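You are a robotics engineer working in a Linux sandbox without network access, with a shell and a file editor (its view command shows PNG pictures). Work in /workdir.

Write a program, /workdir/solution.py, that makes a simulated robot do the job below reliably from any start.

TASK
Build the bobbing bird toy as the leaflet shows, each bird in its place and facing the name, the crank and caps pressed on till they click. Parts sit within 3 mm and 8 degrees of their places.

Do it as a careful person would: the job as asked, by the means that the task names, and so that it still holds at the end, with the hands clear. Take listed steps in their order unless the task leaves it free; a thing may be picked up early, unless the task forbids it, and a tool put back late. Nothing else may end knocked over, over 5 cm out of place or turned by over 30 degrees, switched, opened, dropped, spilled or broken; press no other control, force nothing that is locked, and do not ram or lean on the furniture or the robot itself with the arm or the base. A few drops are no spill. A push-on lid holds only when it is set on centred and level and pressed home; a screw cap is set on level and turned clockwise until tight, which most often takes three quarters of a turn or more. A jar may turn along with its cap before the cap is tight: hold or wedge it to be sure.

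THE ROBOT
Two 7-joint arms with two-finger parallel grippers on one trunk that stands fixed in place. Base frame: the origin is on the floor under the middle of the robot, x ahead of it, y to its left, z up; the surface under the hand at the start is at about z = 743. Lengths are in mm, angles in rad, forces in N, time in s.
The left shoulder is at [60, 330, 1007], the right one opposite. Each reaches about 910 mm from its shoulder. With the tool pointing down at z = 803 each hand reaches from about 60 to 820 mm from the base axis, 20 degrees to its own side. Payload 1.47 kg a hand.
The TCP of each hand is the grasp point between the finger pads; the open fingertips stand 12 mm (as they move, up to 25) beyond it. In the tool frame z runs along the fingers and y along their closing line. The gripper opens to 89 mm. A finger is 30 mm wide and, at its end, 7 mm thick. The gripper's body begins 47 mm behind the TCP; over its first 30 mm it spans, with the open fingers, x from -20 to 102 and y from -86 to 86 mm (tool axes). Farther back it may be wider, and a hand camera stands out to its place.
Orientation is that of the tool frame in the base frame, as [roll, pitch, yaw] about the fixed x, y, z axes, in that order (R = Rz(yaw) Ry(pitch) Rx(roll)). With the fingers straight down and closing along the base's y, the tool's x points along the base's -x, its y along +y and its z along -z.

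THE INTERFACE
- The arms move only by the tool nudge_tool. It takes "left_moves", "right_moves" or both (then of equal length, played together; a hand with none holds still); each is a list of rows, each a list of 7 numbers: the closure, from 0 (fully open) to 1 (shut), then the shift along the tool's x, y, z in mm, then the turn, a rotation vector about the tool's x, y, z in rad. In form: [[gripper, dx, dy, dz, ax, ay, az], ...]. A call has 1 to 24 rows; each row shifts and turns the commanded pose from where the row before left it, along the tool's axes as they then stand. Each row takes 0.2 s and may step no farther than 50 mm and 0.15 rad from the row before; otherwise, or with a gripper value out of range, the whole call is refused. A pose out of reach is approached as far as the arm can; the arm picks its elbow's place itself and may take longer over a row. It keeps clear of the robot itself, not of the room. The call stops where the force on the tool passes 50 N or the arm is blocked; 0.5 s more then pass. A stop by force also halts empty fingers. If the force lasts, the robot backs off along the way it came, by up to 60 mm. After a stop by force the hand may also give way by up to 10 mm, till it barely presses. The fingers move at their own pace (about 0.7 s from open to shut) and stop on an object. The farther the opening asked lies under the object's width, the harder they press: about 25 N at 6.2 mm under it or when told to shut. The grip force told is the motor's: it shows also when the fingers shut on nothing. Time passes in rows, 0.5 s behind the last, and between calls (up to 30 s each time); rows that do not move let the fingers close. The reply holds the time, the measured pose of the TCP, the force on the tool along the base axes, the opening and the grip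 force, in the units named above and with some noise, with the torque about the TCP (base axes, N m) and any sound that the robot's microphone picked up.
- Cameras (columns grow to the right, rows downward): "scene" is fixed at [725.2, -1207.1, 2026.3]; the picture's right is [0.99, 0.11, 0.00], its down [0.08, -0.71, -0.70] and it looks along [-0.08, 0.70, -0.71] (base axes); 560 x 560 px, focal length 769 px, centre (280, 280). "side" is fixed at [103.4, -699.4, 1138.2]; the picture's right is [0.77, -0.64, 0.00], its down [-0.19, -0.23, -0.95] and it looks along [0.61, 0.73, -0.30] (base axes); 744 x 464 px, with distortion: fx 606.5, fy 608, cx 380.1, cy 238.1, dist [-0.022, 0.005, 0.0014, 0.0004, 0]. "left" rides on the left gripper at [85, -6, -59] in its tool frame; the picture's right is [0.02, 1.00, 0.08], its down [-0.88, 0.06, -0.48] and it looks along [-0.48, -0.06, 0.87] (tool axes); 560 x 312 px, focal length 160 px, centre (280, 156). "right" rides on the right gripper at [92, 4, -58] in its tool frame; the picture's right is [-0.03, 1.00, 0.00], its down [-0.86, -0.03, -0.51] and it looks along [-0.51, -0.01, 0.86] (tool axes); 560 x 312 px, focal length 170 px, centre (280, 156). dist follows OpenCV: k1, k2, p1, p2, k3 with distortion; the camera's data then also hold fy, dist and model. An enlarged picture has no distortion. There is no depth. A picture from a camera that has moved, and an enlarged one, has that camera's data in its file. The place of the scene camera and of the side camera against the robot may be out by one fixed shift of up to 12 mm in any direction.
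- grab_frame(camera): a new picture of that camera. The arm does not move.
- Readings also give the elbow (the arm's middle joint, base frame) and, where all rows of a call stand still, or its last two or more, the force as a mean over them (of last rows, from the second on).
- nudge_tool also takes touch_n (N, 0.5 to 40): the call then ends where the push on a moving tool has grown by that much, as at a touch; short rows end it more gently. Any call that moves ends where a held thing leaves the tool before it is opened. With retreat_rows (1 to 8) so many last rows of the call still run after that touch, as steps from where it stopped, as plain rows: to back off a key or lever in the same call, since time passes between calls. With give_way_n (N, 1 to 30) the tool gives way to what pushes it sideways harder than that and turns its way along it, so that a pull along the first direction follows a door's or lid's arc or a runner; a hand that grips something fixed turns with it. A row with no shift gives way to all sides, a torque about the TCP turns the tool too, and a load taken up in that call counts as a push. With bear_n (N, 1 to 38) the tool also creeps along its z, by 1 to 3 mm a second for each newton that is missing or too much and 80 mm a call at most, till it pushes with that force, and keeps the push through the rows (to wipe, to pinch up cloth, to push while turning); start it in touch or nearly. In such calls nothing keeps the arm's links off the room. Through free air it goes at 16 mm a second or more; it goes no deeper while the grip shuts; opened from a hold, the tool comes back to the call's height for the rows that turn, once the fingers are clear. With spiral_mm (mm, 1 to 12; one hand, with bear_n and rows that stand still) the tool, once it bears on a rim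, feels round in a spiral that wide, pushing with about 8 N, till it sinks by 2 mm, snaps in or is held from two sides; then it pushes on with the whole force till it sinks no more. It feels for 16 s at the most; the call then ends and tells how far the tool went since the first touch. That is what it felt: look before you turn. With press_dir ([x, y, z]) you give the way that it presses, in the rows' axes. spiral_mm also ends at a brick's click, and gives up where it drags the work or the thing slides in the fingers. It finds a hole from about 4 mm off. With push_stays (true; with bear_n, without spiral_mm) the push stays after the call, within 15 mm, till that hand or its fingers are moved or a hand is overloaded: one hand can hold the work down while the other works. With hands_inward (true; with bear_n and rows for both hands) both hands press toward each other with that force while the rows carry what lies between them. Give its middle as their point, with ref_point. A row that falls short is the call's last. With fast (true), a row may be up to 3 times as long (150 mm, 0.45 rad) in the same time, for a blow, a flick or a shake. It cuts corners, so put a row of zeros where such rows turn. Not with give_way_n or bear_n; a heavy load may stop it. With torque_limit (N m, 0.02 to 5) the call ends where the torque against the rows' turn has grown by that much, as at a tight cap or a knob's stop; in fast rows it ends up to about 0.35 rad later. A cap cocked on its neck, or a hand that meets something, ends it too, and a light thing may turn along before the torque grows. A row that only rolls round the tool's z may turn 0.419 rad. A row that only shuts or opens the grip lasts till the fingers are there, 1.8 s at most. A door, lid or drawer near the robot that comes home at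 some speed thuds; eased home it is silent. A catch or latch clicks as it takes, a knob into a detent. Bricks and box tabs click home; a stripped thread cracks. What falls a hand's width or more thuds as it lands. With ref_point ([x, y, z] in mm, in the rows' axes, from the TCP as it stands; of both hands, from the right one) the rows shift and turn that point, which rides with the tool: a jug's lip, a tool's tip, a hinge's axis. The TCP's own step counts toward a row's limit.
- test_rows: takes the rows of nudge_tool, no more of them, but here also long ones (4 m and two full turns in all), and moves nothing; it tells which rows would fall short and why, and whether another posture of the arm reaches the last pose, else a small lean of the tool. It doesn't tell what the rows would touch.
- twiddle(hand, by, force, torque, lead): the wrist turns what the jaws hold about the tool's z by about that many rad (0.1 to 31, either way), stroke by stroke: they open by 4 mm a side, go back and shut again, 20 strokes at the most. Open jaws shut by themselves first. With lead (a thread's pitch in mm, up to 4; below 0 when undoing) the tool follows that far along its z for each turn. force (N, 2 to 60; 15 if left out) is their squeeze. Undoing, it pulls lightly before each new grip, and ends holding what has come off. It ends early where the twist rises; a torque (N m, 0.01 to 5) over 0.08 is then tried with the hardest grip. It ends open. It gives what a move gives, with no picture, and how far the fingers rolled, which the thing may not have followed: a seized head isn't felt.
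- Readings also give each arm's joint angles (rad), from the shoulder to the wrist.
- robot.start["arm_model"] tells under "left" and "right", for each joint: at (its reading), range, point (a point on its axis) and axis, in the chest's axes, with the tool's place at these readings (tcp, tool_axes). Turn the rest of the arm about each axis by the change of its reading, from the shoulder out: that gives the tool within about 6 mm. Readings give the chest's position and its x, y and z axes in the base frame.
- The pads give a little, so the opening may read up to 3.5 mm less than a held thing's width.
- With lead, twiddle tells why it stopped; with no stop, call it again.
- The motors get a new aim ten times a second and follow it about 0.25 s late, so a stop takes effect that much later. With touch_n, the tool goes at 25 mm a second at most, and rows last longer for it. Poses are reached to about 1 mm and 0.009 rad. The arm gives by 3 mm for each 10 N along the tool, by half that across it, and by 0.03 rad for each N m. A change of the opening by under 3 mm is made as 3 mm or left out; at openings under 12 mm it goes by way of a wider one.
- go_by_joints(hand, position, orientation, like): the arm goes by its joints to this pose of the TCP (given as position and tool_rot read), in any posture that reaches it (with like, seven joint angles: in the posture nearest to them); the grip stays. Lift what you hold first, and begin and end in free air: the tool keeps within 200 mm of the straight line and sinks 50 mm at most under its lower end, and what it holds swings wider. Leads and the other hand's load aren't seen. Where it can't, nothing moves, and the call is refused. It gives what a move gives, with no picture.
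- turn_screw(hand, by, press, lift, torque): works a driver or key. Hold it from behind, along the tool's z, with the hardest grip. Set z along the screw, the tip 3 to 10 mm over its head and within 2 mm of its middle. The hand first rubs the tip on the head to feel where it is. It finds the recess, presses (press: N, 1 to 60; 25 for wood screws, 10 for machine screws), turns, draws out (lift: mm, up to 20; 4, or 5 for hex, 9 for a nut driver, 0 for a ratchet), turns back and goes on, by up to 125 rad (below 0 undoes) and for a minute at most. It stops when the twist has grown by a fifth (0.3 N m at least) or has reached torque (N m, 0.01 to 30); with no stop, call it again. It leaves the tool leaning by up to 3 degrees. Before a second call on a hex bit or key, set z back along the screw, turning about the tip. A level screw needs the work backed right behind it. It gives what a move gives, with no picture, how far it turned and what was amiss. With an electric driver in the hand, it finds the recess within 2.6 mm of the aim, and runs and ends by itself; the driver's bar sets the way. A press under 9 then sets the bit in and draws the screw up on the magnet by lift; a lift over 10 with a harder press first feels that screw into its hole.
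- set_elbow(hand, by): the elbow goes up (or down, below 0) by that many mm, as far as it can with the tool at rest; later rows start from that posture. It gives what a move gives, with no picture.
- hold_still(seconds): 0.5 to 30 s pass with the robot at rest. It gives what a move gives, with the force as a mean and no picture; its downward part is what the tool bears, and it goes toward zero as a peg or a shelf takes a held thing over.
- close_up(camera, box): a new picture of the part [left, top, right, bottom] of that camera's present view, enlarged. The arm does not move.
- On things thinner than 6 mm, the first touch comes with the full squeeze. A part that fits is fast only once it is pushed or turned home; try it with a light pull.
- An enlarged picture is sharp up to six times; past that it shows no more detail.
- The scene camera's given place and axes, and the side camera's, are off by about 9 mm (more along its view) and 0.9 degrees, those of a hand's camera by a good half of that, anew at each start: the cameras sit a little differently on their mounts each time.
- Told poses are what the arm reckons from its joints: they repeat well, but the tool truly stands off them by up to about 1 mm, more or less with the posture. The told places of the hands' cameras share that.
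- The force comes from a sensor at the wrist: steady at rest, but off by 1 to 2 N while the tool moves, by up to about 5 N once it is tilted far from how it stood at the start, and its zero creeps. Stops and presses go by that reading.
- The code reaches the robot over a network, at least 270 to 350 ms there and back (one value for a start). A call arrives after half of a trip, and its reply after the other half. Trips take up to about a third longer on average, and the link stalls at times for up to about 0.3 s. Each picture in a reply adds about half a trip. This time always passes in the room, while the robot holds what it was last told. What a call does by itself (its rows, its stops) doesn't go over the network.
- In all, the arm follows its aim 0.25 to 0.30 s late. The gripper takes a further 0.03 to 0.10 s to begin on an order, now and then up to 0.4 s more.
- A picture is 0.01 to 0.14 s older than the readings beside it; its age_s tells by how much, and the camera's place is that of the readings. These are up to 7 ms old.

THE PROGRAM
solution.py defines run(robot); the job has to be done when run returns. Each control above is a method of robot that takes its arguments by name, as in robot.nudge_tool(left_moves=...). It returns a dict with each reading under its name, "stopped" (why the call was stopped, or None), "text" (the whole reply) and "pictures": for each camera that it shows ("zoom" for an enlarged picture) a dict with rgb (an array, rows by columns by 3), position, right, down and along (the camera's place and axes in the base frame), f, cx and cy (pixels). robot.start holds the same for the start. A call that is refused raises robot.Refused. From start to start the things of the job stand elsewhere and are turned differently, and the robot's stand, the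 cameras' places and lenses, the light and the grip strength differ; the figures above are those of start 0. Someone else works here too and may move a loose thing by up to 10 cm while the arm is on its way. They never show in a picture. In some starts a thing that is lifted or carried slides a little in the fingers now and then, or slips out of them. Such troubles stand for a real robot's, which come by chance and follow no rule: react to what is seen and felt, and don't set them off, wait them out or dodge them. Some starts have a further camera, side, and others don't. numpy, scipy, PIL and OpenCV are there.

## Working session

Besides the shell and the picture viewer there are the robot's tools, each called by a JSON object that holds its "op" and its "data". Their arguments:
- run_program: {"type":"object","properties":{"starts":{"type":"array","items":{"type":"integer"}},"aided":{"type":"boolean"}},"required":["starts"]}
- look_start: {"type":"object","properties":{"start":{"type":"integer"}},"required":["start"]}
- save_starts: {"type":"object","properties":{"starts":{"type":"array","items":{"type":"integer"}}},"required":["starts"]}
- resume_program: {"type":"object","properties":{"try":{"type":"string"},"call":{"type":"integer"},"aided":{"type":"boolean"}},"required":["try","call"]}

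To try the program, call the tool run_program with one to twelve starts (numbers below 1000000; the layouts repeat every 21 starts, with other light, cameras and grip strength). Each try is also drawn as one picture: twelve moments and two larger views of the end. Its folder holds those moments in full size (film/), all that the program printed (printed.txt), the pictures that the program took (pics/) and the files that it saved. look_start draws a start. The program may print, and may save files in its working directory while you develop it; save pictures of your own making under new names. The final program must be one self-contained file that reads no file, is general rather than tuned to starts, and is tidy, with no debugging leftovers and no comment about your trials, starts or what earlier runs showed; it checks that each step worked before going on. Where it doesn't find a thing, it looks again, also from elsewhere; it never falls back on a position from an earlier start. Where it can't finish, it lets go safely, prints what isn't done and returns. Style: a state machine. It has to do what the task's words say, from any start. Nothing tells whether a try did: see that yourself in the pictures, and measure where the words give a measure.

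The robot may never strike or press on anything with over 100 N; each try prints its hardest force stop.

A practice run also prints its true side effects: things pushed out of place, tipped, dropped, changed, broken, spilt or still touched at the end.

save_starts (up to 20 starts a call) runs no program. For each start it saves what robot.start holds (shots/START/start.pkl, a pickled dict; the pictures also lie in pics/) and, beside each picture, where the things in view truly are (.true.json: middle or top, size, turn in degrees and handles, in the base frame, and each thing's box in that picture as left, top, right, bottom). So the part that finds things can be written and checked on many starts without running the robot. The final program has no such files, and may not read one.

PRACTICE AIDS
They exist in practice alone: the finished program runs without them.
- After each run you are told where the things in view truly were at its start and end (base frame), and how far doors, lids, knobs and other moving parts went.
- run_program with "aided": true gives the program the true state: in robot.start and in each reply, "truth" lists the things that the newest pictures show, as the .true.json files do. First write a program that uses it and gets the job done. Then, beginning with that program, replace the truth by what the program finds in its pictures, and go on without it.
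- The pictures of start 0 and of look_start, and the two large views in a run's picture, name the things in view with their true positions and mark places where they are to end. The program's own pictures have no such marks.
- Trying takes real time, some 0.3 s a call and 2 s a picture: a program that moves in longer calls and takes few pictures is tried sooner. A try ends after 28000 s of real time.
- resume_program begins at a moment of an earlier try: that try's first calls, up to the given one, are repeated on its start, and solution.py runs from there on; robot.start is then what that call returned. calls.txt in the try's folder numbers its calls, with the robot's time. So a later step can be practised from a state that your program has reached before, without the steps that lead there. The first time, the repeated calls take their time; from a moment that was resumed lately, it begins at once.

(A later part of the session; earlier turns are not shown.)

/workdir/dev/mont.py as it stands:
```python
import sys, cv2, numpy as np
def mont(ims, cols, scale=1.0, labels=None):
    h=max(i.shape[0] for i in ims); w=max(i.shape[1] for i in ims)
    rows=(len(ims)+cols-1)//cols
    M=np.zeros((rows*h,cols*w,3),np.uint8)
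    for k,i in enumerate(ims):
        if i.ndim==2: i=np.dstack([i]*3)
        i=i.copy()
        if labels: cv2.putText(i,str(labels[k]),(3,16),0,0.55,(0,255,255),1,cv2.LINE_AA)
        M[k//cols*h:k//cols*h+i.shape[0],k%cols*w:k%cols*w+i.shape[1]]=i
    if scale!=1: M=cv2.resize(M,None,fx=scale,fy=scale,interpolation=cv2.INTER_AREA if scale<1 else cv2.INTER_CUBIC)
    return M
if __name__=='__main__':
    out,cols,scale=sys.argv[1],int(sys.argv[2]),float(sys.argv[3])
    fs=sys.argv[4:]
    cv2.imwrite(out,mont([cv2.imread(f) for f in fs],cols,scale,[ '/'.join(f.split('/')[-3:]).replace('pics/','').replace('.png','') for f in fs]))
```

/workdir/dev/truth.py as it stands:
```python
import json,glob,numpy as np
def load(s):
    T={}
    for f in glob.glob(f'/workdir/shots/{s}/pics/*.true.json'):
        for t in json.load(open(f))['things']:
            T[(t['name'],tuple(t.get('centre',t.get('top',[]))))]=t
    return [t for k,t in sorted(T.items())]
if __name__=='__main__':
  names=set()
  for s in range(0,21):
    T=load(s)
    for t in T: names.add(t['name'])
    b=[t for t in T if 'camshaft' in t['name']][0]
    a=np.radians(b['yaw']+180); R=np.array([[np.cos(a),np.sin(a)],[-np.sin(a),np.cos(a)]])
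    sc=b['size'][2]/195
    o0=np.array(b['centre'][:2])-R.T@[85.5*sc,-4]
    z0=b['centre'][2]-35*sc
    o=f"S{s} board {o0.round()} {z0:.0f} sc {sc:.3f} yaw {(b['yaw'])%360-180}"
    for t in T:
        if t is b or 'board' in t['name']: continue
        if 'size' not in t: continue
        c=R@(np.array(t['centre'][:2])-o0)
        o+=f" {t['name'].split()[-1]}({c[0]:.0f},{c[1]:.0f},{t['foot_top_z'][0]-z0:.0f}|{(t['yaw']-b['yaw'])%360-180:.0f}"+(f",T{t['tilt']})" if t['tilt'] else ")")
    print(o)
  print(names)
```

View /tmp/end.png

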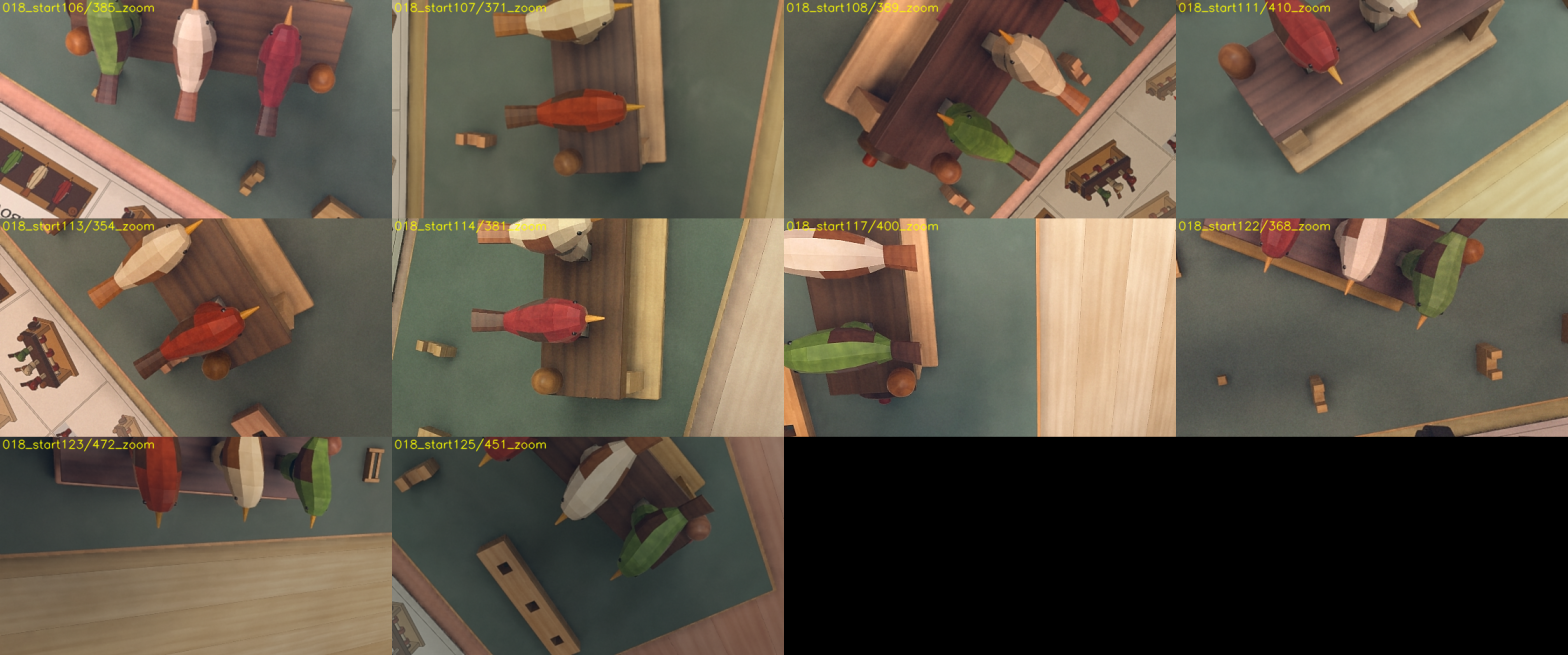

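View /workdir/runs/018_start111/film.png

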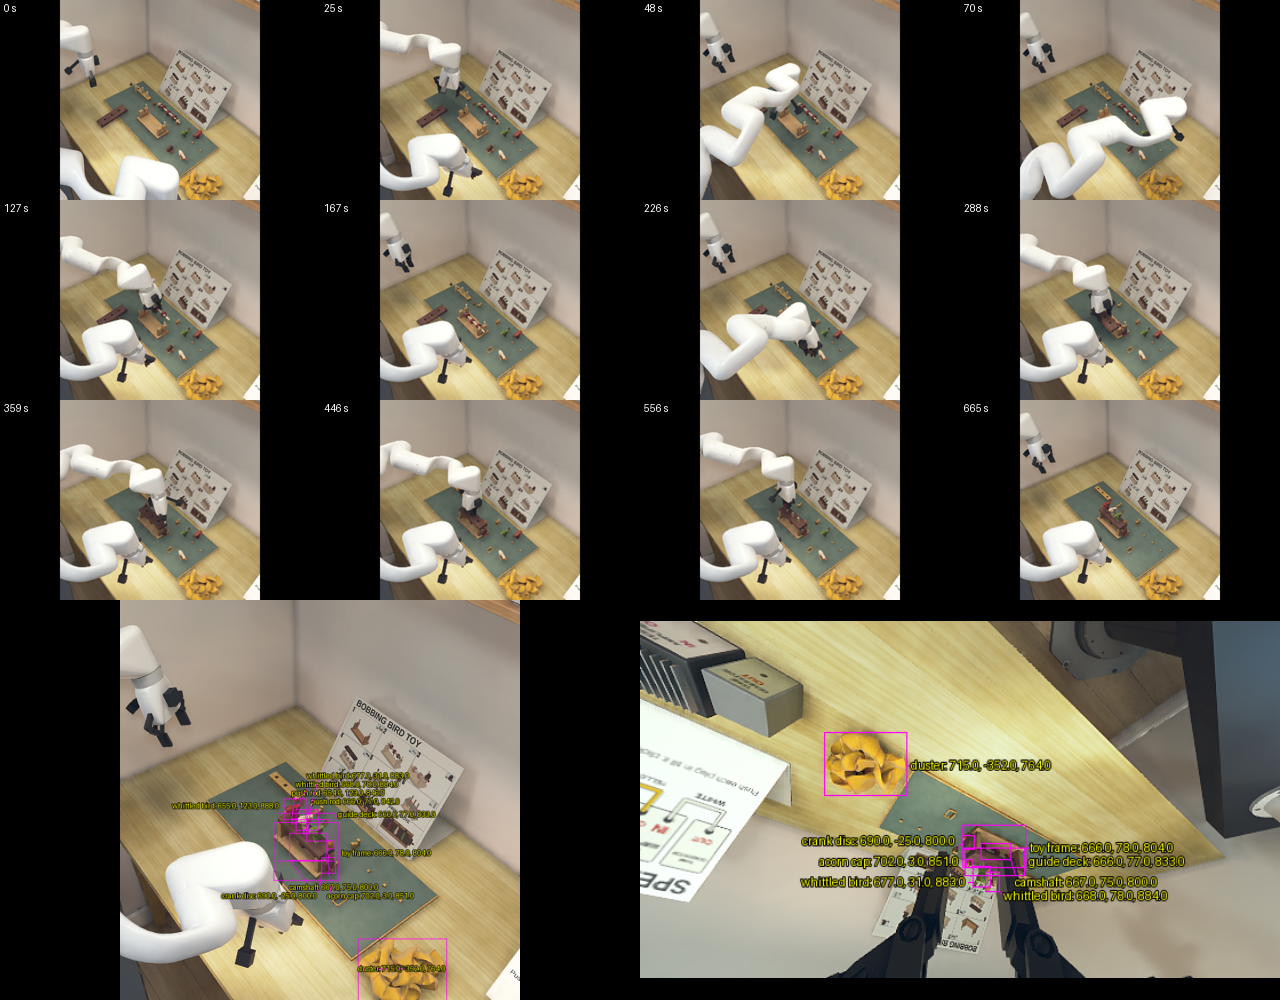

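```bash
cd /workdir && grep -n -i "leaflet\|order" solution.py | head -40; grep -n "^def \|^class " solution.py | sed -n 1,200p
```

```text
1:"""Builds the bobbing bird toy: camshaft, crank, deck, caps, rods and birds, in the leaflet's order.
422:    def holds(self, pixels, border=2):
423:        return np.all((pixels >= border) & (pixels <= self.size - 1 - border), axis=-1)
450:        dx, dy = (cv2.Sobel(window, cv2.CV_32F, *order, scale=1 / 8 / self.SHADES) for order in ((1, 0), (0, 1)))
469:    values = cv2.remap(image, padded, None, cv2.INTER_LINEAR, borderMode=cv2.BORDER_REPLICATE)
919:    """The room that is left to the leaflet behind the board and to whatever stands beside it."""
921:    leaflet = [(depth + x, y, z) for y in (-260, 290) for x, z in ((0, -20), (0, 0), (143, 270), (290, 270))]
923:    return Bulk([Solid(leaflet), lathe(heap, None, -76, -450, 12), box((-250, 400), (-900, -530), (-20, 300)),
1103:        within, around = (cv2.boxFilter(chart, -1, size, normalize=False, borderType=cv2.BORDER_CONSTANT).ravel()
1335:def read_bird_order(picture, sheet):
1336:    """The birds' paints from the far end to the crank, as the leaflet's view from above has them.
1338:    sheet is the leaflet's pose, with x up the page and y to its left. Also tells how sure (0 to 1) that is.
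1350:        for order in itertools.permutations(BIRD_NAMES):
1351:            sureness = np.max(deck * np.prod([bird[paint] for bird, paint in zip(birds, order)], axis=0))
1352:            best = max(best, (sureness, order), key=lambda reading: reading[0])
1401:def building_steps(frame, bird_order, scale):
1402:    """The leaflet's steps, in their order."""
1413:    for x, phase, paint in zip((-CAM_PITCH, 0, CAM_PITCH), CAM_PHASES, bird_order):
1683:    READ_LEAFLET = auto()
1798:        return State.READ_LEAFLET
1800:    def read_leaflet(self):
1805:            sureness, order = max((read_bird_order(picture, sheet) for picture in pictures), key=lambda read: read[0])
1807:                self.steps = building_steps(self.frame, order, bench.scale)
1810:        raise Trouble("the leaflet can't be read")
28:def unit(v):
33:def norm(v):
37:def dot(a, b):
41:def shift(x=0.0, y=0.0, z=0.0):
47:def turn(rotvec, about=(0, 0, 0)):
55:def frames(origin, x_axis, z_axis):
64:def inv(T):
68:def apply(T, points):
74:def rotvec(T):
78:def angle_between(a, b):
82:def wrap(angle):
86:def swing(a, b):
97:class Solid:
148:def line_samples(a, b, first, second, step):
155:def box(xs, ys, zs, paint=None):
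159:def ring(radius, z, x=0.0, y=0.0, sides=32):
164:def lathe(profile, paint, x=0.0, y=0.0, sides=32):
169:class Bulk:
191:class Shape(Bulk):
265:def frame_shape(scale):
278:def shaft_shape(scale):
289:def deck_shape(scale):
297:def crank_shape(scale):
306:def cap_shape(scale):
311:def rod_shape(scale):
317:def bird_shape(scale, paint):
332:def mat_shape(scale):
337:def fixtures_shape(scale):
353:def spins(axis, count, about=(0, 0, 0)):
357:class Part:
395:def camera_pose(data):
401:class Picture:
464:def sample(image, pixels):
473:class Outline:
520:def fit_edges(pictures, shape, place, doubts, reaches, screens=(), slack=0.3):
560:def nudged(pose, x, about):
565:def match_edges(picture, shape, poses, spots, reach, count=64):
588:def search(pictures, shape, poses, spots, reach, screens=(), count=1):
607:def grid(xs, ys, step, z=0.0):
613:def headings(pose, degrees):
625:def solve_joints(shoulder, tool):
653:def arm_places(shoulder, joints):
665:def fingertip(gap):
670:def hand_bulk(gap, mount):
688:def straight_way(start, goal, count):
695:def play(ways, **options):
714:class Trouble(Exception):
718:class Arm:
883:class Terrain:
918:def surroundings(scale, leeway):
927:def ball_points(centre, radius):
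931:class Bench:
1062:def press_home(pushes, travel):
1086:def stretch(factor):
1090:def find_board(pictures, height):
1117:def fit_pose(pictures, shape, pose, doubts, reaches, screens=()):
1126:def free_doubts(shape):
1130:def level_doubts(shape):
1134:def refine_board(pictures, pose, scale):
1144:def calibrate(pictures, hands, frame, scale):
1185:def outline_found(pictures, shape, pose, screens=()):
1199:def skin_in_view(picture, shape, pose, screens):
1209:def exposure(picture, shape, pose, screens):
1215:def likeness(pictures, shape, pose, screens=()):
1226:def best_fit(pictures, shape, start, doubts, screens):
1237:def fit_in_fingers(picture, tool, shape, in_hand, screens):
1265:def right_way_round(pictures, part, pose, screens):
1283:def bedded(shape, pose, terrain):
1292:def sightings(pictures, part, spots, screens, terrain, count):
1317:def joined(part, members):
1323:def find_toy(pictures, frame, members, height):
1335:def read_bird_order(picture, sheet):
1365:class Step:
1401:def building_steps(frame, bird_order, scale):
1420:def nearest_twin(part, pose, like):
1426:def ways_to_hold(part, scale):
1476:def clear_of(shape, arm, grasps, widths, margin):
1487:def roomy_ways_to_hold(bench, part, shape):
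1493:def backed_off(tools, by):
1500:def hovering(tools):
1504:def from_above(tools, lenient):
1508:def awkwardness(arm, tools, widths, terrain, lenient=False):
1533:def free_spots(bench, part):
1546:def resting_poses(bench, part, sides):
1553:def underside_rank(part):
1558:def just_above(part, pose):
1565:class Holds:
1633:def toy_slides(bench, members):
1651:def poking_pose(arm, point, way, gap, terrain):
1668:def plan_brace(bench, terrain):
1679:class State(Enum):
1700:class Job:
2239:def run(robot):
```

```bash
cd /workdir && sed -n 1960,2240p solution.py
```

```text
        if others and possible_without(others):
            other = next(other for count, other in enumerate(others, 1) if possible_without(others[:count]))
            hold = Holds(bench, other, [step for step in self.steps if step.name == other.name][-1]).aside()
            if np.isfinite(hold.cost):
                return hold
            others = []
        if np.isfinite(Holds(bench, part, self.step, [frame, *self.built(), *others]).taking.min()):
            for hold in toy_slides(bench, self.built()):
                self.shift_part(frame, hold.set_down)
                helps = possible_without(others)
                self.shift_part(frame, start)
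                if helps:
                    return hold
        return None

    def approach(self):
        bench, (_, part, arm, tool, width, _) = self.bench, self.hold
        grasp, doubts = inv(part.pose) @ tool, level_doubts(part.shape)
        if part.kind == "cap" and abs(part.pose[2, 2]) > 0.9:
            doubts[5] = 1e-5
        bench.rest(bench.other(arm))
        arm.set_gap(width + PLAY)
        bench.travel(arm, hovering(tool))
        self.follow(arm, part, doubts)
        self.hold = self.hold._replace(tool=part.pose @ grasp)
        return State.GRASP

    def grasp(self):
        _, part, arm, tool, width, set_down = self.hold
        arm.glide(backed_off(tool, 25), tool, pace=5, touch_n=5)
        astray = (inv(arm.pose) @ tool)[:3, 3]
        if norm(astray) > 2.5:
            raise Trouble("the fingers met something on their way down")
        arm.set_gap(0)
        self.counts[self.step, "insertions"] = 0
        if abs(arm.gap - width) > 6:
            arm.set_gap(width + PLAY)
            raise Trouble("the fingers didn't close on it as they should")
        if part is self.frame:
            return State.SLIDE_TOY
        arm.load = part
        part.in_hand = part.taken = shift(astray[0], 0, astray[2]) @ inv(tool) @ part.pose
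        arm.move_to(shift(0, 0, HOVER) @ tool, pace=12)
        self.feel_in_hand()
        return State.CARRY if set_down is None else State.SET_DOWN

    def slide_toy(self):
        arm, frame = self.hold.arm, self.frame
        grasp = inv(frame.pose) @ self.hold.tool
        arm.glide(self.hold.set_down @ grasp, pace=5, touch_n=18)
        self.shift_part(frame, arm.pose @ inv(grasp))
        self.let_go()
        self.follow_frame(arm)
        return State.PLAN

    def tool_for(self, poses):
        """The best tool pose that brings the held part to a pose, or to one of several."""
        arm, part, terrain = self.hold.arm, self.hold.part, self.bench.terrain()
        tools = (poses.reshape(-1, 1, 4, 4) @ part.twins @ inv(part.in_hand)).reshape(-1, 4, 4)
        for lift in (0, 3, 8):
            costs = awkwardness(arm, shift(0, 0, lift) @ tools, arm.gap, terrain, lenient=lift > 0)
            if np.isfinite(costs.min()):
                return tools[np.argmin(costs + 0.03 * abs(solve_joints(arm.shoulder, tools)[0][:, 6] - arm.joints[6]))]
        raise Trouble("it can't be put there as it now sits in the fingers")

    def set_down(self):
        arm, part = self.hold.arm, self.hold.part
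        self.bench.travel(arm, shift(0, 0, HOVER) @ self.tool_for(self.hold.set_down))
        self.feel_in_hand()
        self.put_down(self.tool_for(self.hold.set_down))
        part.pose = nearest_twin(part, self.hold.set_down, part.pose)
        self.follow(arm, part, level_doubts(part.shape))
        return State.PLAN

    def put_down(self, tool):
        self.hold.arm.glide(shift(0, 0, -3) @ tool, pace=4, touch_n=4)
        self.let_go()

    def put_aside(self):
        """Frees the hand: the part is laid on a bare spot, on a steady side if that can be done."""
        bench, arm, part = self.bench, self.hold.arm, self.hold.part
        try:
            tool = self.tool_for(np.array([pose for _, pose in resting_poses(bench, part, 2)]))
        except Trouble:
            corners = apply(part.pose, part.shape.corners)
            spot = min(free_spots(bench, part), key=lambda spot: norm(spot - arm.shoulder))
            tool = shift(*spot - [*corners.mean(0)[:2], corners[:, 2].min()]) @ arm.pose
        bench.travel(arm, shift(0, 0, HOVER) @ tool)
        self.put_down(tool)

    def let_go(self):
        arm = self.hold.arm
        arm.glide(arm.pose)
        arm.load = None
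        arm.set_gap(max(arm.gap, self.hold.width) + PLAY)
        arm.move_to(backed_off(arm.pose, 25), hovering(arm.pose), pace=12)

    def carry(self):
        """Brings the part to a place over its seat from which the camera sees that seat."""
        bench, arm, step = self.bench, self.hold.arm, self.step
        self.lookout = step.before(self.tool_for(step.seat), 20)
        if step.name == "crank":
            self.lookout = shift(0, 0, 50) @ self.lookout
        else:
            hosts = [step.host.part] if step.host else []
            mouths = [cap.mouth for cap in self.steps if cap.name == "cap"] if step.name == "deck" else [step.mouth]
            points = np.vstack([ball_points(mouth, 7) for mouth in mouths])
            self.lookout = bench.vantage(arm, self.lookout, [self.frame, *hosts], points)
        bench.travel(arm, self.lookout)
        if step.name == "crank":
            self.follow_frame(arm)
            self.set_brace()
        self.counts[step, "misses"] = 0
        return State.LINE_UP

    def line_up(self):
        """Measures the seat and the held part with the same camera, from the same place."""
        bench, arm, part, step, frame = self.bench, self.hold.arm, self.hold.part, self.step, self.frame
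        self.feel_in_hand()
        self.follow_frame(arm)
        astray = np.zeros(3)
        if step.host:
            host = step.host.part
            seat = nearest_twin(host, step.host.seat, host.pose)
            self.follow(arm, host, step.host.slack, seat)
            astray = apply(host.pose @ inv(seat), step.mouth) - step.mouth
        elif step.name == "cap":
            pin = bench.look(arm, ball_points(step.mouth, 15))
            pose = fit_pose([pin], frame.shape, frame.pose, [1, 1] + [1e-5] * 4, (1.5, 1, 0.5), bench.bodies([frame]))
            astray = (pose - frame.pose)[:3, 3]
        self.goal = shift(*astray) @ nearest_twin(part, step.seat, part.pose) @ inv(part.in_hand)
        return State.INSERT

    def set_brace(self):
        """Sets the free hand's fingers behind the far post, so that the frame bears the push on the crank."""
        arm, point, way, pose = plan_brace(self.bench, self.bench.terrain())
        if pose is None:
            raise Trouble("there is no room to hold the frame")
        arm.set_gap(BRACE_GAP)
        self.bench.travel(arm, shift(*50 * Z - 12 * way) @ pose, make_room=False)
        self.brace = [(arm, point, way)]
        arm.move_to(shift(*-12 * way) @ pose, pace=5, touch_n=6)
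        arm.glide(pose, pace=3, touch_n=4)

    def lift_brace(self):
        while self.brace:
            arm, _, way = self.brace.pop()
            arm.move_to(shift(*-8 * way) @ arm.pose, shift(*60 * Z - 8 * way) @ arm.pose, pace=8)
            self.bench.rest(arm)

    def insert(self):
        """Slides the part in; where it won't go, it is drawn back to be measured anew and tried a little aside."""
        arm, part, step, inward = self.hold.arm, self.hold.part, self.step, self.step.inward
        clicks, misses = arm.clicks, self.counts[step, "misses"]
        aside = apply(turn(inward * 2.4 * misses), 1.2 * misses ** 0.5 * self.frame.pose[:3, 1])
        goal = shift(*aside) @ self.goal
        outside = step.before(goal, step.standoff)
        above = arm.raised(outside, self.lookout[2, 3])
        if norm((outside - arm.pose)[:3, 3]) > 5:
            arm.move_to(above, outside, pace=10, touch_n=8)
        arm.settle_at(step.before(goal, 3), step.mouth - 3 * inward, inward)
        self.count("insertions")
        short = self.work_in(goal)
        if short > step.play and arm.clicks == clicks:
            arm.move_to(outside, above, self.lookout, pace=8)
            if self.count("misses") > 3:
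                raise Trouble("it doesn't go in")
            return State.LINE_UP
        if step.name == "rod" and abs(short) > 2:
            for borne in (other for other in self.steps if step in (other, other.host)):
                borne.place = shift(0, 0, short) @ borne.place
        if step.loose and arm.clicks == clicks:
            press_home([(arm, apply(part.pose, (0, 0, 7)), inward), *self.brace], short + (3 if self.brace else 2))
        step.loose &= arm.clicks == clicks
        return State.RELEASE

    def work_in(self, goal):
        """Pushes the part gently on, and rocks it ever wider where it catches. Tells how far short it stays."""
        arm, step, inward = self.hold.arm, self.step, self.step.inward
        clicks, home = arm.clicks, shift(*inward * ((goal - arm.aim)[:3, 3] @ inward)) @ arm.aim
        for radius in (1.5, 2.5, 3.5, 4.5, 0):
            arm.glide(shift(*3 * inward) @ home, pace=2.5, touch_n=5)
            short = (goal - arm.pose)[:3, 3] @ inward
            if arm.gap < 4:
                raise Trouble("the fingers are empty")
            if short < step.play or arm.clicks > clicks or not radius:
                return short
            point, twist = step.seat[:3, 3] - short * inward, radius / max(self.hold.part.shape.radius, 35)
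            arm.rock(shift(*-short * inward) @ home, point, inward, radius, twist)

    def release(self):
        arm, part, step = self.hold.arm, self.hold.part, self.step
        self.let_go()
        self.lift_brace()
        self.follow_frame(arm)
        self.follow(arm, part, step.slack, nearest_twin(part, step.seat, part.pose))
        if not step.holds(part):
            raise Trouble("it doesn't seem to sit right")
        return State.PLAN

    def press(self):
        """A part that sits in place but hasn't clicked is pushed home with shut fingers."""
        bench, step = self.bench, self.step
        point = apply(step.seat, Z * bench.scale * (CAP_HEIGHT if step.name == "cap" else CRANK_THICKNESS))
        arm = min(bench.arms, key=lambda arm: norm(point - 300 * step.inward - arm.shoulder))
        pose = poking_pose(arm, point, step.inward, 0, bench.terrain())
        if pose is None:
            raise Trouble("there is no room to press it")
        on_frame, clicks = inv(self.frame.pose) @ pose, arm.clicks
        bench.rest(bench.other(arm))
        arm.set_gap(0)
        bench.travel(arm, shift(*50 * Z - 10 * step.inward) @ pose)
        self.follow_frame(arm)
        if step.name == "crank":
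            self.set_brace()
        pose = self.frame.pose @ on_frame
        arm.move_to(shift(*-10 * step.inward) @ pose, pace=5, touch_n=6)
        arm.glide(shift(*3 * step.inward) @ pose, pace=2.5, touch_n=5)
        press_home([(arm, point, step.inward), *self.brace], 8)
        step.loose &= arm.clicks == clicks
        arm.move_to(shift(*-8 * step.inward) @ pose, shift(*60 * Z - 8 * step.inward) @ pose, pace=8)
        self.lift_brace()
        return State.PLAN

    def free_hands(self):
        """Draws the hands back from whatever they touch, and notes whether a part is still held."""
        for arm in self.bench.arms:
            if arm.pose[2, 3] < self.bench.board[2, 3] + 220:
                arm.glide(arm.pose, arm.raised(arm.pose, arm.pose[2, 3] + 50), pace=8)
            else:
                arm.glide(arm.pose)
            if arm.gap < 4:
                arm.load = None
        self.brace = []

    def recover(self):
        self.free_hands()
        part = self.hold.part if self.hold else self.frame
        if self.hold and self.hold.arm.load:
            before = self.frame.pose
            self.take_stock(before[:3, 3])
            if norm((self.frame.pose - before)[:3, 3]) > 4 and self.hold.set_down is None:
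                return State.CARRY
            self.put_aside()
        self.take_stock((self.frame if part.pose is None else part).pose[:3, 3])
        return State.PLAN

    # ---- the end

    def inspect(self):
        """Looks the finished toy over; a bird that has left its place is put on again."""
        pictures = self.bench.look_round(apply(self.frame.pose, (0, 0, 90)), 115, 3, 2.2)
        if not self.refit(pictures, self.frame, level_doubts(self.frame.shape)):
            raise Trouble("the toy isn't where it was")
        for step in self.steps[-3:]:
            if not (self.refit(pictures, step.part, free_doubts(step.part.shape)) and step.holds(step.part)):
                step.part = None
        if len(self.built()) < len(self.steps):
            raise Trouble("a bird doesn't sit right")
        return State.FINISH

    def finish(self):
        """Leaves the hands empty and clear, and tells how far the job got."""
        for _ in range(3):
            try:
                self.free_hands()
                if self.hold and self.hold.arm.load:
                    self.put_aside()
                for arm in self.bench.arms:
                    self.bench.rest(arm)
                break
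            except (Trouble, self.robot.Refused) as trouble:
                print("clearing the hands: %s" % trouble)
        undone = [step.name + " (no click)" for step in self.steps if step.part and step.loose]
        undone += [step.name for step in self.steps if not step.part] if self.steps else ["the whole toy"]
        print("Not done: " + ", ".join(undone) if undone else "The toy is built.")
        return State.DONE


def run(robot):
    Job(robot).run()
```

```bash
cd /workdir && sed -n 1335,1420p solution.py; sed -n 1798,1812p solution.py; sed -n 1,70p runs/018_start111/calls.txt | cut -c1-140
```

```text
def read_bird_order(picture, sheet):
    """The birds' paints from the far end to the crank, as the leaflet's view from above has them.

    sheet is the leaflet's pose, with x up the page and y to its left. Also tells how sure (0 to 1) that is.
    """
    middles, best = apply(sheet, grid((10, 110), (-230, 230), 2)), (0, None)
    for pitch in (25, 28, 31):
        columns = [middles[:, None] + [sheet[:3, :3] @ (up, -k * pitch / 2, 0) for up in (-6, 0, 6)]
                   for k in range(-3, 4)]
        light = [picture.colours(column).mean((1, 2)) for column in columns]
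        deck = np.mean([picture.painted(column, TINTS["dark"]) for column in columns[::2]], axis=(0, 2))
        deck *= picture.shows(columns[0][:, 1]) & picture.shows(columns[-1][:, 1])
        birds = [{"red": picture.painted(columns[k], TINTS["red"]).mean(1),
                  "green": picture.painted(columns[k], TINTS["green"]).mean(1),
                  "pale": np.clip(2 * light[k] / (np.max(light[::2], axis=0) + 0.01) - 2, 0, 1)} for k in (1, 3, 5)]
        for order in itertools.permutations(BIRD_NAMES):
            sureness = np.max(deck * np.prod([bird[paint] for bird, paint in zip(birds, order)], axis=0))
            best = max(best, (sureness, order), key=lambda reading: reading[0])
    return best


# --------------------------------------------------------------------------- planning holds

HOVER = 70.0  # how high over a part the hand takes its last look
PLAY = 10.0   # how much wider than a part the fingers open
BRACE_GAP = 30.0

Hold = namedtuple("Hold", "cost part arm tool width set_down")


class Step:
    """One part's place in the toy: its pose on the frame, the way and the depth it goes in, and what takes it."""

    def __init__(self, name, frame, place, depth, host=None):
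        self.name, self.frame, self.place, self.depth, self.host = name, frame, place, depth, host
        self.way, self.standoff = (-X, 8) if name == "crank" else (-Z, 20)
        self.slack = [2, 2, 0.3] + ([0.05] * 3 if name == "rod" or "bird" in name else [0.002, 0.002, 0.05])
        self.play = 7 if name == "rod" else 3  # how far short of its place a part is in all the same
        self.part, self.loose = None, name in ("crank", "cap")

    @property
    def seat(self):
        return self.frame.pose @ self.place

    @property
    def inward(self):
        return self.frame.pose[:3, :3] @ self.way

    @property
    def mouth(self):
        return self.before(self.seat, 0)[:3, 3]

    def before(self, pose, by):
        """A seated pose drawn back till the part is so many mm before the mouth."""
        return shift(*-self.inward * (self.depth + by)) @ pose

    def holds(self, part):
        """Whether a part sits in this place."""
        if part.name != self.name or part.pose is None:
            return False
        off = inv(nearest_twin(part, self.seat, part.pose)) @ part.pose
        mark = part.shape.centre * (part.kind != "bird")
        spin = angle_between(off[:3, 2], Z) if part.kind in ("camshaft", "crank", "cap") else norm(rotvec(off))
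        return norm(apply(off, mark) - mark) < 3 and spin < np.radians(8)


def building_steps(frame, bird_order, scale):
    """The leaflet's steps, in their order."""
    def step(name, place, depth, host=None):
        lie = frames(0.0, Y, X) if name in ("camshaft", "crank") else np.eye(4)
        return Step(name, frame, shift(*np.multiply(place, scale)) @ lie, depth * scale, host)

    deck_top = DECK_Z + DECK_HEIGHT
    shaft = step("camshaft", (0, 0, SHAFT_Z), POST_TOP - SHAFT_Z + SHAFT_RADIUS)
    crank = step("crank", (SHOULDER, 0, SHAFT_Z), STUB_END - SHOULDER)
    deck = step("deck", (0, 0, DECK_Z), PIN_TOP - DECK_Z)
    caps = [step("cap", (x, PIN_Y, CAP_Z), PIN_TOP - CAP_Z) for x in (-PIN_X, PIN_X)]
    rods, birds = [], []
    for x, phase, paint in zip((-CAM_PITCH, 0, CAM_PITCH), CAM_PHASES, bird_order):
        foot = ROD_Z + CAM_THROW * np.sin(phase)
        rods.append(step("rod", (x, 0, foot), deck_top - foot, deck))
        birds.append(step(BIRD_NAMES[paint], (x, 0, foot + ROD_LENGTH - SOCKET_DEPTH), SOCKET_DEPTH, rods[-1]))
    return [shaft, crank, deck, *caps, *rods, *birds]


def nearest_twin(part, pose, like):
        return State.READ_LEAFLET

    def read_leaflet(self):
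        bench = self.bench
        sheet = bench.board @ shift(BOARD_HALF[0] * bench.scale + 25, 0, -BOARD_THICKNESS) @ turn(-Y * np.radians(58))
        pictures, self.survey = self.survey, []
        for y in (-130, -60, 0, 130):
            sureness, order = max((read_bird_order(picture, sheet) for picture in pictures), key=lambda read: read[0])
            if sureness > 0.4:
                self.steps = building_steps(self.frame, order, bench.scale)
                return State.PLAN
            pictures = bench.look_round(apply(sheet, (50, y, 0)), 130, 2)
        raise Trouble("the leaflet can't be read")

    # ---- finding and following parts
1 6.7 s go_by_joints
2 8.7 s go_by_joints
3 9.0 s close_up
4 9.5 s close_up
5 11.7 s close_up
6 12.2 s close_up
7 16.3 s go_by_joints
8 16.7 s close_up
9 18.7 s go_by_joints
10 19.1 s close_up
11 22.6 s go_by_joints
12 22.9 s close_up
13 25.2 s go_by_joints
14 25.6 s close_up
15 27.7 s go_by_joints
16 28.0 s close_up
17 30.8 s go_by_joints
18 31.1 s close_up
19 31.6 s close_up
20 32.3 s close_up
21 32.8 s close_up
22 33.3 s close_up
23 36.8 s go_by_joints
24 37.1 s close_up
25 37.6 s close_up
26 38.2 s close_up
27 40.6 s go_by_joints
28 41.0 s close_up
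29 41.5 s close_up
30 42.0 s close_up
31 42.6 s close_up
32 45.2 s go_by_joints
33 47.9 s go_by_joints
34 48.3 s close_up
35 50.7 s go_by_joints
36 51.0 s close_up
37 52.9 s go_by_joints
38 53.3 s close_up
39 55.8 s go_by_joints
40 56.1 s close_up
41 59.3 s go_by_joints
42 59.7 s close_up
43 62.1 s go_by_joints
44 62.5 s close_up
45 63.1 s close_up
46 63.7 s close_up
47 64.3 s close_up
48 64.8 s close_up
49 70.4 s go_by_joints
50 70.8 s close_up
51 71.3 s close_up
52 71.8 s close_up
53 72.4 s close_up
54 72.9 s close_up
55 75.3 s go_by_joints
56 75.6 s close_up
57 76.1 s close_up
58 76.7 s close_up
59 79.7 s go_by_joints
60 111.4 s nudge_tool
61 115.0 s go_by_joints
62 115.3 s close_up
63 120.5 s nudge_tool
64 122.0 s nudge_tool
65 124.3 s nudge_tool
66 124.6 s close_up
67 127.2 s go_by_joints
68 127.5 s close_up
69 128.1 s close_up
70 131.5 s nudge_tool
```

```bash
cd /workdir && cat dev/env.py; sed -n 395,462p solution.py; sed -n 1700,1798p solution.py; cat runs/018_start111/pics/003_zoom.json; ls runs/018_start111/pics | head -12
```

```text
import sys,pickle,time,glob,json,os
sys.path.insert(0,'/workdir/dev')
from mont import mont
import truth
for f in sorted(glob.glob('/workdir/src/*.py')): exec(compile(open(f).read(),f,'exec'))
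np.set_printoptions(suppress=True,precision=2,linewidth=200)
def LOG(*a): print(*[np.round(x,2) if isinstance(x,(np.ndarray,float)) else x for x in a])
KEEP={}
def dec(d): return dict(d,rgb=cv2.imdecode(d['rgb'],1))
def rec(s):
    f=sorted(glob.glob(f'/workdir/runs/*{s}/rec.pkl' if isinstance(s,str) else f'/workdir/runs/*_start{s}/rec.pkl'))[-1]; R=pickle.load(open(f,'rb'))
    if 'log' not in R:
        R['log']=[]; g=open(f.replace('rec.pkl','calls.pkl'),'rb')
        while g.peek(1): R['log'].append(pickle.load(g))
    return R
def bgr(p): return (np.clip((p.rgb[:,:,::-1]/255)**0.8,0,1)*255).astype(np.uint8)
def draw(pic,items,k=2,crop=True,size=None):
    im=cv2.resize(bgr(pic),None,fx=k,fy=k,interpolation=cv2.INTER_CUBIC); allp=[]
    for shape,pose in items:
        o=Outline(pic,shape,pose,[i for i in items if i[1] is not pose]); P=(o.pixels+.5)*k-.5; allp.append(P)
        for p in P: cv2.circle(im,(int(p[0]*16),int(p[1]*16)),12,(255,255,0),-1,cv2.LINE_AA,4)
    P=np.vstack(allp if crop is True or not crop else allp[:crop])
    if crop and len(P):
        a=np.maximum(P.min(0)-25*k,0).astype(int); b=(P.max(0)+25*k).astype(int); im=im[a[1]:b[1],a[0]:b[0]]
    if size:
        f=min(size[0]/im.shape[1],size[1]/im.shape[0]); im=cv2.resize(im,None,fx=f,fy=f,interpolation=cv2.INTER_AREA)
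    return im
def euler(T): return np.degrees(Rotation.from_matrix(T[:3,:3]).as_euler('xyz'))
def true_board(s):
    T=truth.load(s%21 if s>39 else s); sh=[t for t in T if 'camshaft' in t['name']][0]; cr=[t for t in T if 'crank' in t['name']][0]; f=[t for t in T if 'frame' in t['name']][0]
    sc=sh['size'][2]/200; b=[t for t in T if 'project board' in t['name']]
    yaw=(b[0]['yaw']+45)%90-45 if b else cr['yaw'] if s%21!=18 else 4
    B=turn(Z*np.radians(yaw)); B[:3,3]=np.array(sh['centre'])-B[:3,:3]@[88*sc,-4,0]
    if b: B[:2,3]=b[0]['centre'][:2]
    B[2,3]=f['foot_top_z'][0]
    return B,sc,T
def load_views(s,fixes=None):
    R=rec(s); K=R['keep']
    class Rb: start=R['start']
    bench=Bench(Rb); out=[]
    if fixes is not None:
        for a,f in zip(bench.arms,fixes): a.set_mount(a.mount@f)
    for tag,side,d in K['pics']:
        a=bench.arms[side=='right']; p=Picture(dec(d),d['tool']@a.mount,[(a.hand(88)[0],d['tool'])]); p.tag=tag; p.side=side; out.append(p)
    return bench,K,out
def SHOW(*a): pass
def DUMP(*a): pass
def TEST(*a): return False
class Replay:
    """Plays a recorded run back to the program, call by call."""
    class Refused(Exception): pass
    def __init__(s,R,n=0): s.R=R; s.start=R['start']; s.n=n
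    def __getattr__(s,name):
        def call(**kw):
            nm,k,r=s.R['log'][s.n]; s.n+=1
            assert nm==name,(s.n,nm,name)
            if isinstance(r,str): raise s.Refused(r)
            return dict(r,pictures={c:dec(v) for c,v in r['pictures'].items()})
        return call
def restore(R,n,state=None):
    """The job as it was at the last dump at or before call n."""
    key=[k for k in R['keep'] if k[0]<=n and state in(None,k[1])][-1]; K=R['keep'][key]
    job=Job(Replay(R,key[0])); b=job.bench; b.set_board(K['board'],K['scale']); b.parts=[]
    for kind,paint,pose,ih in K['parts']:
        p=Part(kind,b.scale,paint); p.pose,p.in_hand,p.taken=pose,ih,ih; b.parts.append(p)
    job.frame=b.parts[0]; P=lambda i:None if i is None else b.parts[i]
    last=[r for _,_,r in R['log'][:key[0]] if not isinstance(r,str) and 'left_position' in r][-1]
    for a,(m,tm,tint,cl,load,*_) in zip(b.arms,K['arms']): a.set_mount(m); a.mat_tint=tint; a.closure=cl; a.load=P(load); a.note(last); a.aim=a.pose
    if K['steps']:
        inv_names={v:k for k,v in BIRD_NAMES.items()}
        job.steps=building_steps(job.frame,[inv_names[s[0]] for s in K['steps'][-3:]],b.scale)
        for s,(_,i,l) in zip(job.steps,K['steps']): s.part=P(i); s.loose=l
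        job.step=None if K['step'] is None else job.steps[K['step']]
    if K['hold']: h=K['hold']; job.hold=Hold(h[0],P(h[1]),b.arms[h[2]],*h[3:])
    job.goal=K['goal']; return job
def views(R,job,a,b):
    """The mosaics taken in calls a..b."""
    out=[]; n=a-1; log=R['log']
    while n<min(b,len(log)):
        if log[n][0]!='close_up': n+=1; continue
        last=[r for _,_,r in log[:n] if not isinstance(r,str) and 'left_position' in r][-1]
        side=log[n][1]['camera']; arm=job.bench.arms[side=='right']; m=n+1; B=lambda i:np.array(log[i][1]['box'])
        while m<len(log) and log[m][0]=='close_up' and log[m][1]['camera']==side and abs((B(m)[2]-B(m)[0])-(B(n)[2]-B(n)[0]))<1e-6 and (abs(B(m)[0]-B(m-1)[2])<1e-6 or abs(B(m)[1]-B(m-1)[3])<1e-6): m+=1
        shots=[dec(log[i][2]['pictures']['zoom']) for i in range(n,m)]; w=sum(abs(B(i)[1]-B(n)[1])<1e-6 for i in range(n,m))
        tool=camera_pose(shots[0])@inv(arm.told_mount)
        p=Picture({**shots[0],'rgb':np.vstack([np.hstack([s['rgb'] for s in shots[k:k+w]]) for k in range(0,len(shots),w)])},tool@arm.mount,[(arm.hand(last[side+'_finger_gap'])[0],tool)],arm.mat_tint)
        p.n=m; p.tiles=m-n; p.side=side; p.tool=tool; out.append(p); n=m
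    return out
def camera_pose(data):
    """The camera's pose as a picture's data tell it."""
    along = unit(data["along"])
    return frames(data["position"], unit(np.cross(data["down"], along)), along)


class Picture:
    """One picture, with its camera's pose and the bodies that may hide something in it."""

    SHADES = 100  # kept for each unit of the Lab colours

    def __init__(self, data, pose, screens=(), mat_tint=0.0):
        self.pose, self.screens, self.mat_tint = pose, list(screens), mat_tint
        self.f, self.centre = data["f"], np.array([data["cx"], data["cy"]]) - 0.5
        self.rgb = np.asarray(data["rgb"], np.uint8)
        self.size = np.array(self.rgb.shape[1::-1])
        lab = cv2.GaussianBlur(cv2.cvtColor(self.rgb / np.float32(255), cv2.COLOR_RGB2Lab), (0, 0), 0.7)
        self.lab = np.int16(lab * np.float32([1, 1.5, 1.5]) * self.SHADES)

    @property
    def eye(self):
        return self.pose[:3, 3]

    def project(self, points):
        local = (points - self.eye) @ self.pose[:3, :3]
        return self.centre + self.f * local[..., :2] / np.maximum(local[..., 2:], 1e-3)

    def holds(self, pixels, border=2):
        return np.all((pixels >= border) & (pixels <= self.size - 1 - border), axis=-1)

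    def pixels_per_mm(self, point):
        return self.f / max((point - self.eye) @ self.pose[:3, 2], 1.0)

    def shows(self, points, screens=(), margin=0.5):
        """Whether points lie in the picture and nothing known stands before them."""
        seen = self.holds(self.project(points))
        for shape, pose in self.screens + list(screens):
            back = inv(pose)
            seen[seen] = ~shape.hides(apply(back, points[seen]), apply(back, self.eye), margin)
        return seen

    def colours(self, points):
        return sample(self.rgb, self.project(points)) / 255

    def tints(self, points):
        return -np.diff(np.log(self.colours(points) + 0.02), axis=-1)

    def painted(self, points, tints):
        """How well (0 to 1) the colours seen at some points agree with a paint, or each with its own."""
        tints = np.asarray(tints)
        return 1 / (1 + (norm((self.tints(points) - self.mat_tint - tints[..., :2]) / tints[..., 2:]) / 2.4) ** 6)

    def edge_map(self, low, high, reach):
        """For each of eight directions, how clear an edge runs within reach (pixels) of each pixel in a window."""
        reach, window = int(np.clip(round(reach), 1, 12)), self.lab[low[1]:high[1] + 1, low[0]:high[0] + 1]
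        dx, dy = (cv2.Sobel(window, cv2.CV_32F, *order, scale=1 / 8 / self.SHADES) for order in ((1, 0), (0, 1)))
        even, odd = (dy * dy - dx * dx) @ np.ones(3, np.float32), (-2 * dx * dy) @ np.ones(3, np.float32)
        power = np.hypot(even, odd) + 1e-6
        clarity = np.clip(1.3 * (power ** 0.5 - 0.7) / (power ** 0.5 + 1.5), 0, 1)
        disc = cv2.getStructuringElement(cv2.MORPH_ELLIPSE, (2 * reach + 1, 2 * reach + 1))
        layers = []
        for angle in np.arange(8, dtype=np.float32) * np.float32(np.pi / 4):
            aligned = (even * np.cos(angle) + odd * np.sin(angle)) / power
            layer = np.uint8(255 * clarity * np.clip(2.5 * aligned - 1.2, 0, 1))
            near = cv2.blur(cv2.dilate(layer, disc), (reach | 1, reach | 1))
            layers.append(cv2.addWeighted(near, 0.78, layer, 0.22, 0))
        return np.array(layers)

class Job:
    """The state machine: each state is a method that returns the next state."""

    def __init__(self, robot):
        self.robot, self.bench = robot, Bench(robot)
        self.frame = self.step = self.hold = self.lookout = self.goal = None
        self.steps, self.survey, self.brace = [], [], []
        self.state, self.counts = State.FIND_BOARD, Counter()

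    def run(self):
        while self.state is not State.DONE:
            try:
                self.state = getattr(self, self.state.name.lower())()
            except (Trouble, self.robot.Refused, ValueError) as trouble:
                print("%s: %s" % (self.step.name if self.step else "looking", trouble))
                self.state = self.after_trouble()

    def after_trouble(self):
        """Tries again after a fresh look, or gives up when one step has gone wrong too often."""
        if self.hold:
            self.hold.arm.mishaps.append(self.hold.arm.pose)
        if self.state is State.FINISH:
            return State.DONE
        if self.count("troubles") > (8 if self.steps else 3):
            return State.FINISH
        return State.RECOVER if self.steps else State.FIND_BOARD

    def count(self, what):
        """Counts how often something has come to pass in the present step."""
        self.counts[self.step, what] += 1
        return self.counts[self.step, what]

    # ---- getting ready

    def find_board(self):
        bench = self.bench
        area = WORK_PLACE + grid((-210, 220), (-480, 560), 40)
        for arm in bench.arms:
            elsewhere = shift(*bench.chance.uniform((0, -40, 0), (60, 40, 60)) * bool(self.counts))
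            arm.swing_to(elsewhere @ bench.resting_pose(arm))
        board, scale, found = find_board([arm.look(area) for arm in bench.arms], WORK_PLACE[2])
        if found < 0.5:
            raise Trouble("the board isn't seen")
        bench.parts = []
        bench.set_board(board, scale, unknown_height=115)
        self.frame = Part("frame", scale)
        spots = apply(board, grid((-160, 100), (-240, 240), 6))
        pictures = [arm.look(np.vstack([spots, spots + 100 * Z])) for arm in bench.arms]
        found = search(pictures, self.frame.shape, headings(np.eye(4), range(0, 180, 6)), spots, 5)
        if not found:
            raise Trouble("the frame isn't seen")
        self.frame.pose = found[0][1]
        return State.CALIBRATE

    def half_of_board(self, arm):
        return apply(self.bench.board, grid((-200, 170), sorted((0, 385 * arm.sign)), 46))

    def calibrate(self):
        """Looks at the frame from near and at the board from afar, and fits cameras, scale and board to that."""
        bench, frame = self.bench, self.frame
        pictures, hands, surveys = [], [], ([], [])
        for hand, arm in enumerate(bench.arms):
            near = bench.viewpoints(arm, apply(frame.pose, frame.shape.corners), 235, 5)
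            for pose in near:
                bench.travel(arm, pose)
                pictures.append(bench.look_at(arm, frame.shape, frame.pose, 22))
            for pose in bench.viewpoints(arm, self.half_of_board(arm), 390, 3):
                bench.travel(arm, pose)
                surveys[hand].append(bench.look(arm, self.half_of_board(arm), 1.3))
                if surveys[hand][-1].shows(apply(frame.pose, frame.shape.corners)).mean() > 0.3:
                    pictures.append(bench.look_at(arm, frame.shape, frame.pose, 25))
            bench.rest(arm)
            hands += [hand] * (len(pictures) - len(hands))
        fixes, pose, scale, found = calibrate(pictures, hands, frame.pose, bench.scale)
        if min(np.median(found[np.equal(hands, hand)]) for hand in (0, 1)) < 0.7:
            raise Trouble("the pictures of the frame don't agree")
        for picture, hand in zip(pictures, hands):
            picture.pose = picture.pose @ fixes[hand]
        mat = apply(bench.board, grid((-130, 130), (-330, 330), 10))
        for arm, fix, survey in zip(bench.arms, fixes, surveys):
            arm.set_mount(arm.mount @ fix)
            arm.mat_tint = np.median(np.vstack([picture.tints(mat[picture.shows(mat)]) for picture in survey]), axis=0)
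            for picture in survey:
                picture.pose, picture.mat_tint = picture.pose @ fix, arm.mat_tint
        self.survey = surveys[0] + surveys[1]
        board = shift(0, 0, pose[2, 3] - bench.board[2, 3]) @ bench.board
        bench.set_board(refine_board(self.survey + pictures, board, scale), scale)
        self.frame = Part("frame", scale)
        self.frame.pose = pose
        bench.parts = [self.frame, Part("deck", scale), Part("camshaft", scale)]
        bench.parts += [Part("bird", scale, paint) for paint in BIRD_NAMES]
        bench.parts += [Part(kind, scale) for kind in ("crank", "rod", "rod", "rod", "cap", "cap")]
        return State.FIND_PARTS

    def find_parts(self):
        self.seek(self.survey)
        if self.missing() and self.count("searches") < 2:
            raise Trouble("not found: " + ", ".join(part.name for part in self.missing()))
        return State.READ_LEAFLET
000_left.json
000_left.png
000_right.json
000_right.png
000_scene.json
000_scene.png
000_side.json
000_side.png
004_zoom.json
004_zoom.png
005_zoom.json
005_zoom.pngcat: runs/018_start111/pics/003_zoom.json: No such file or directory
```

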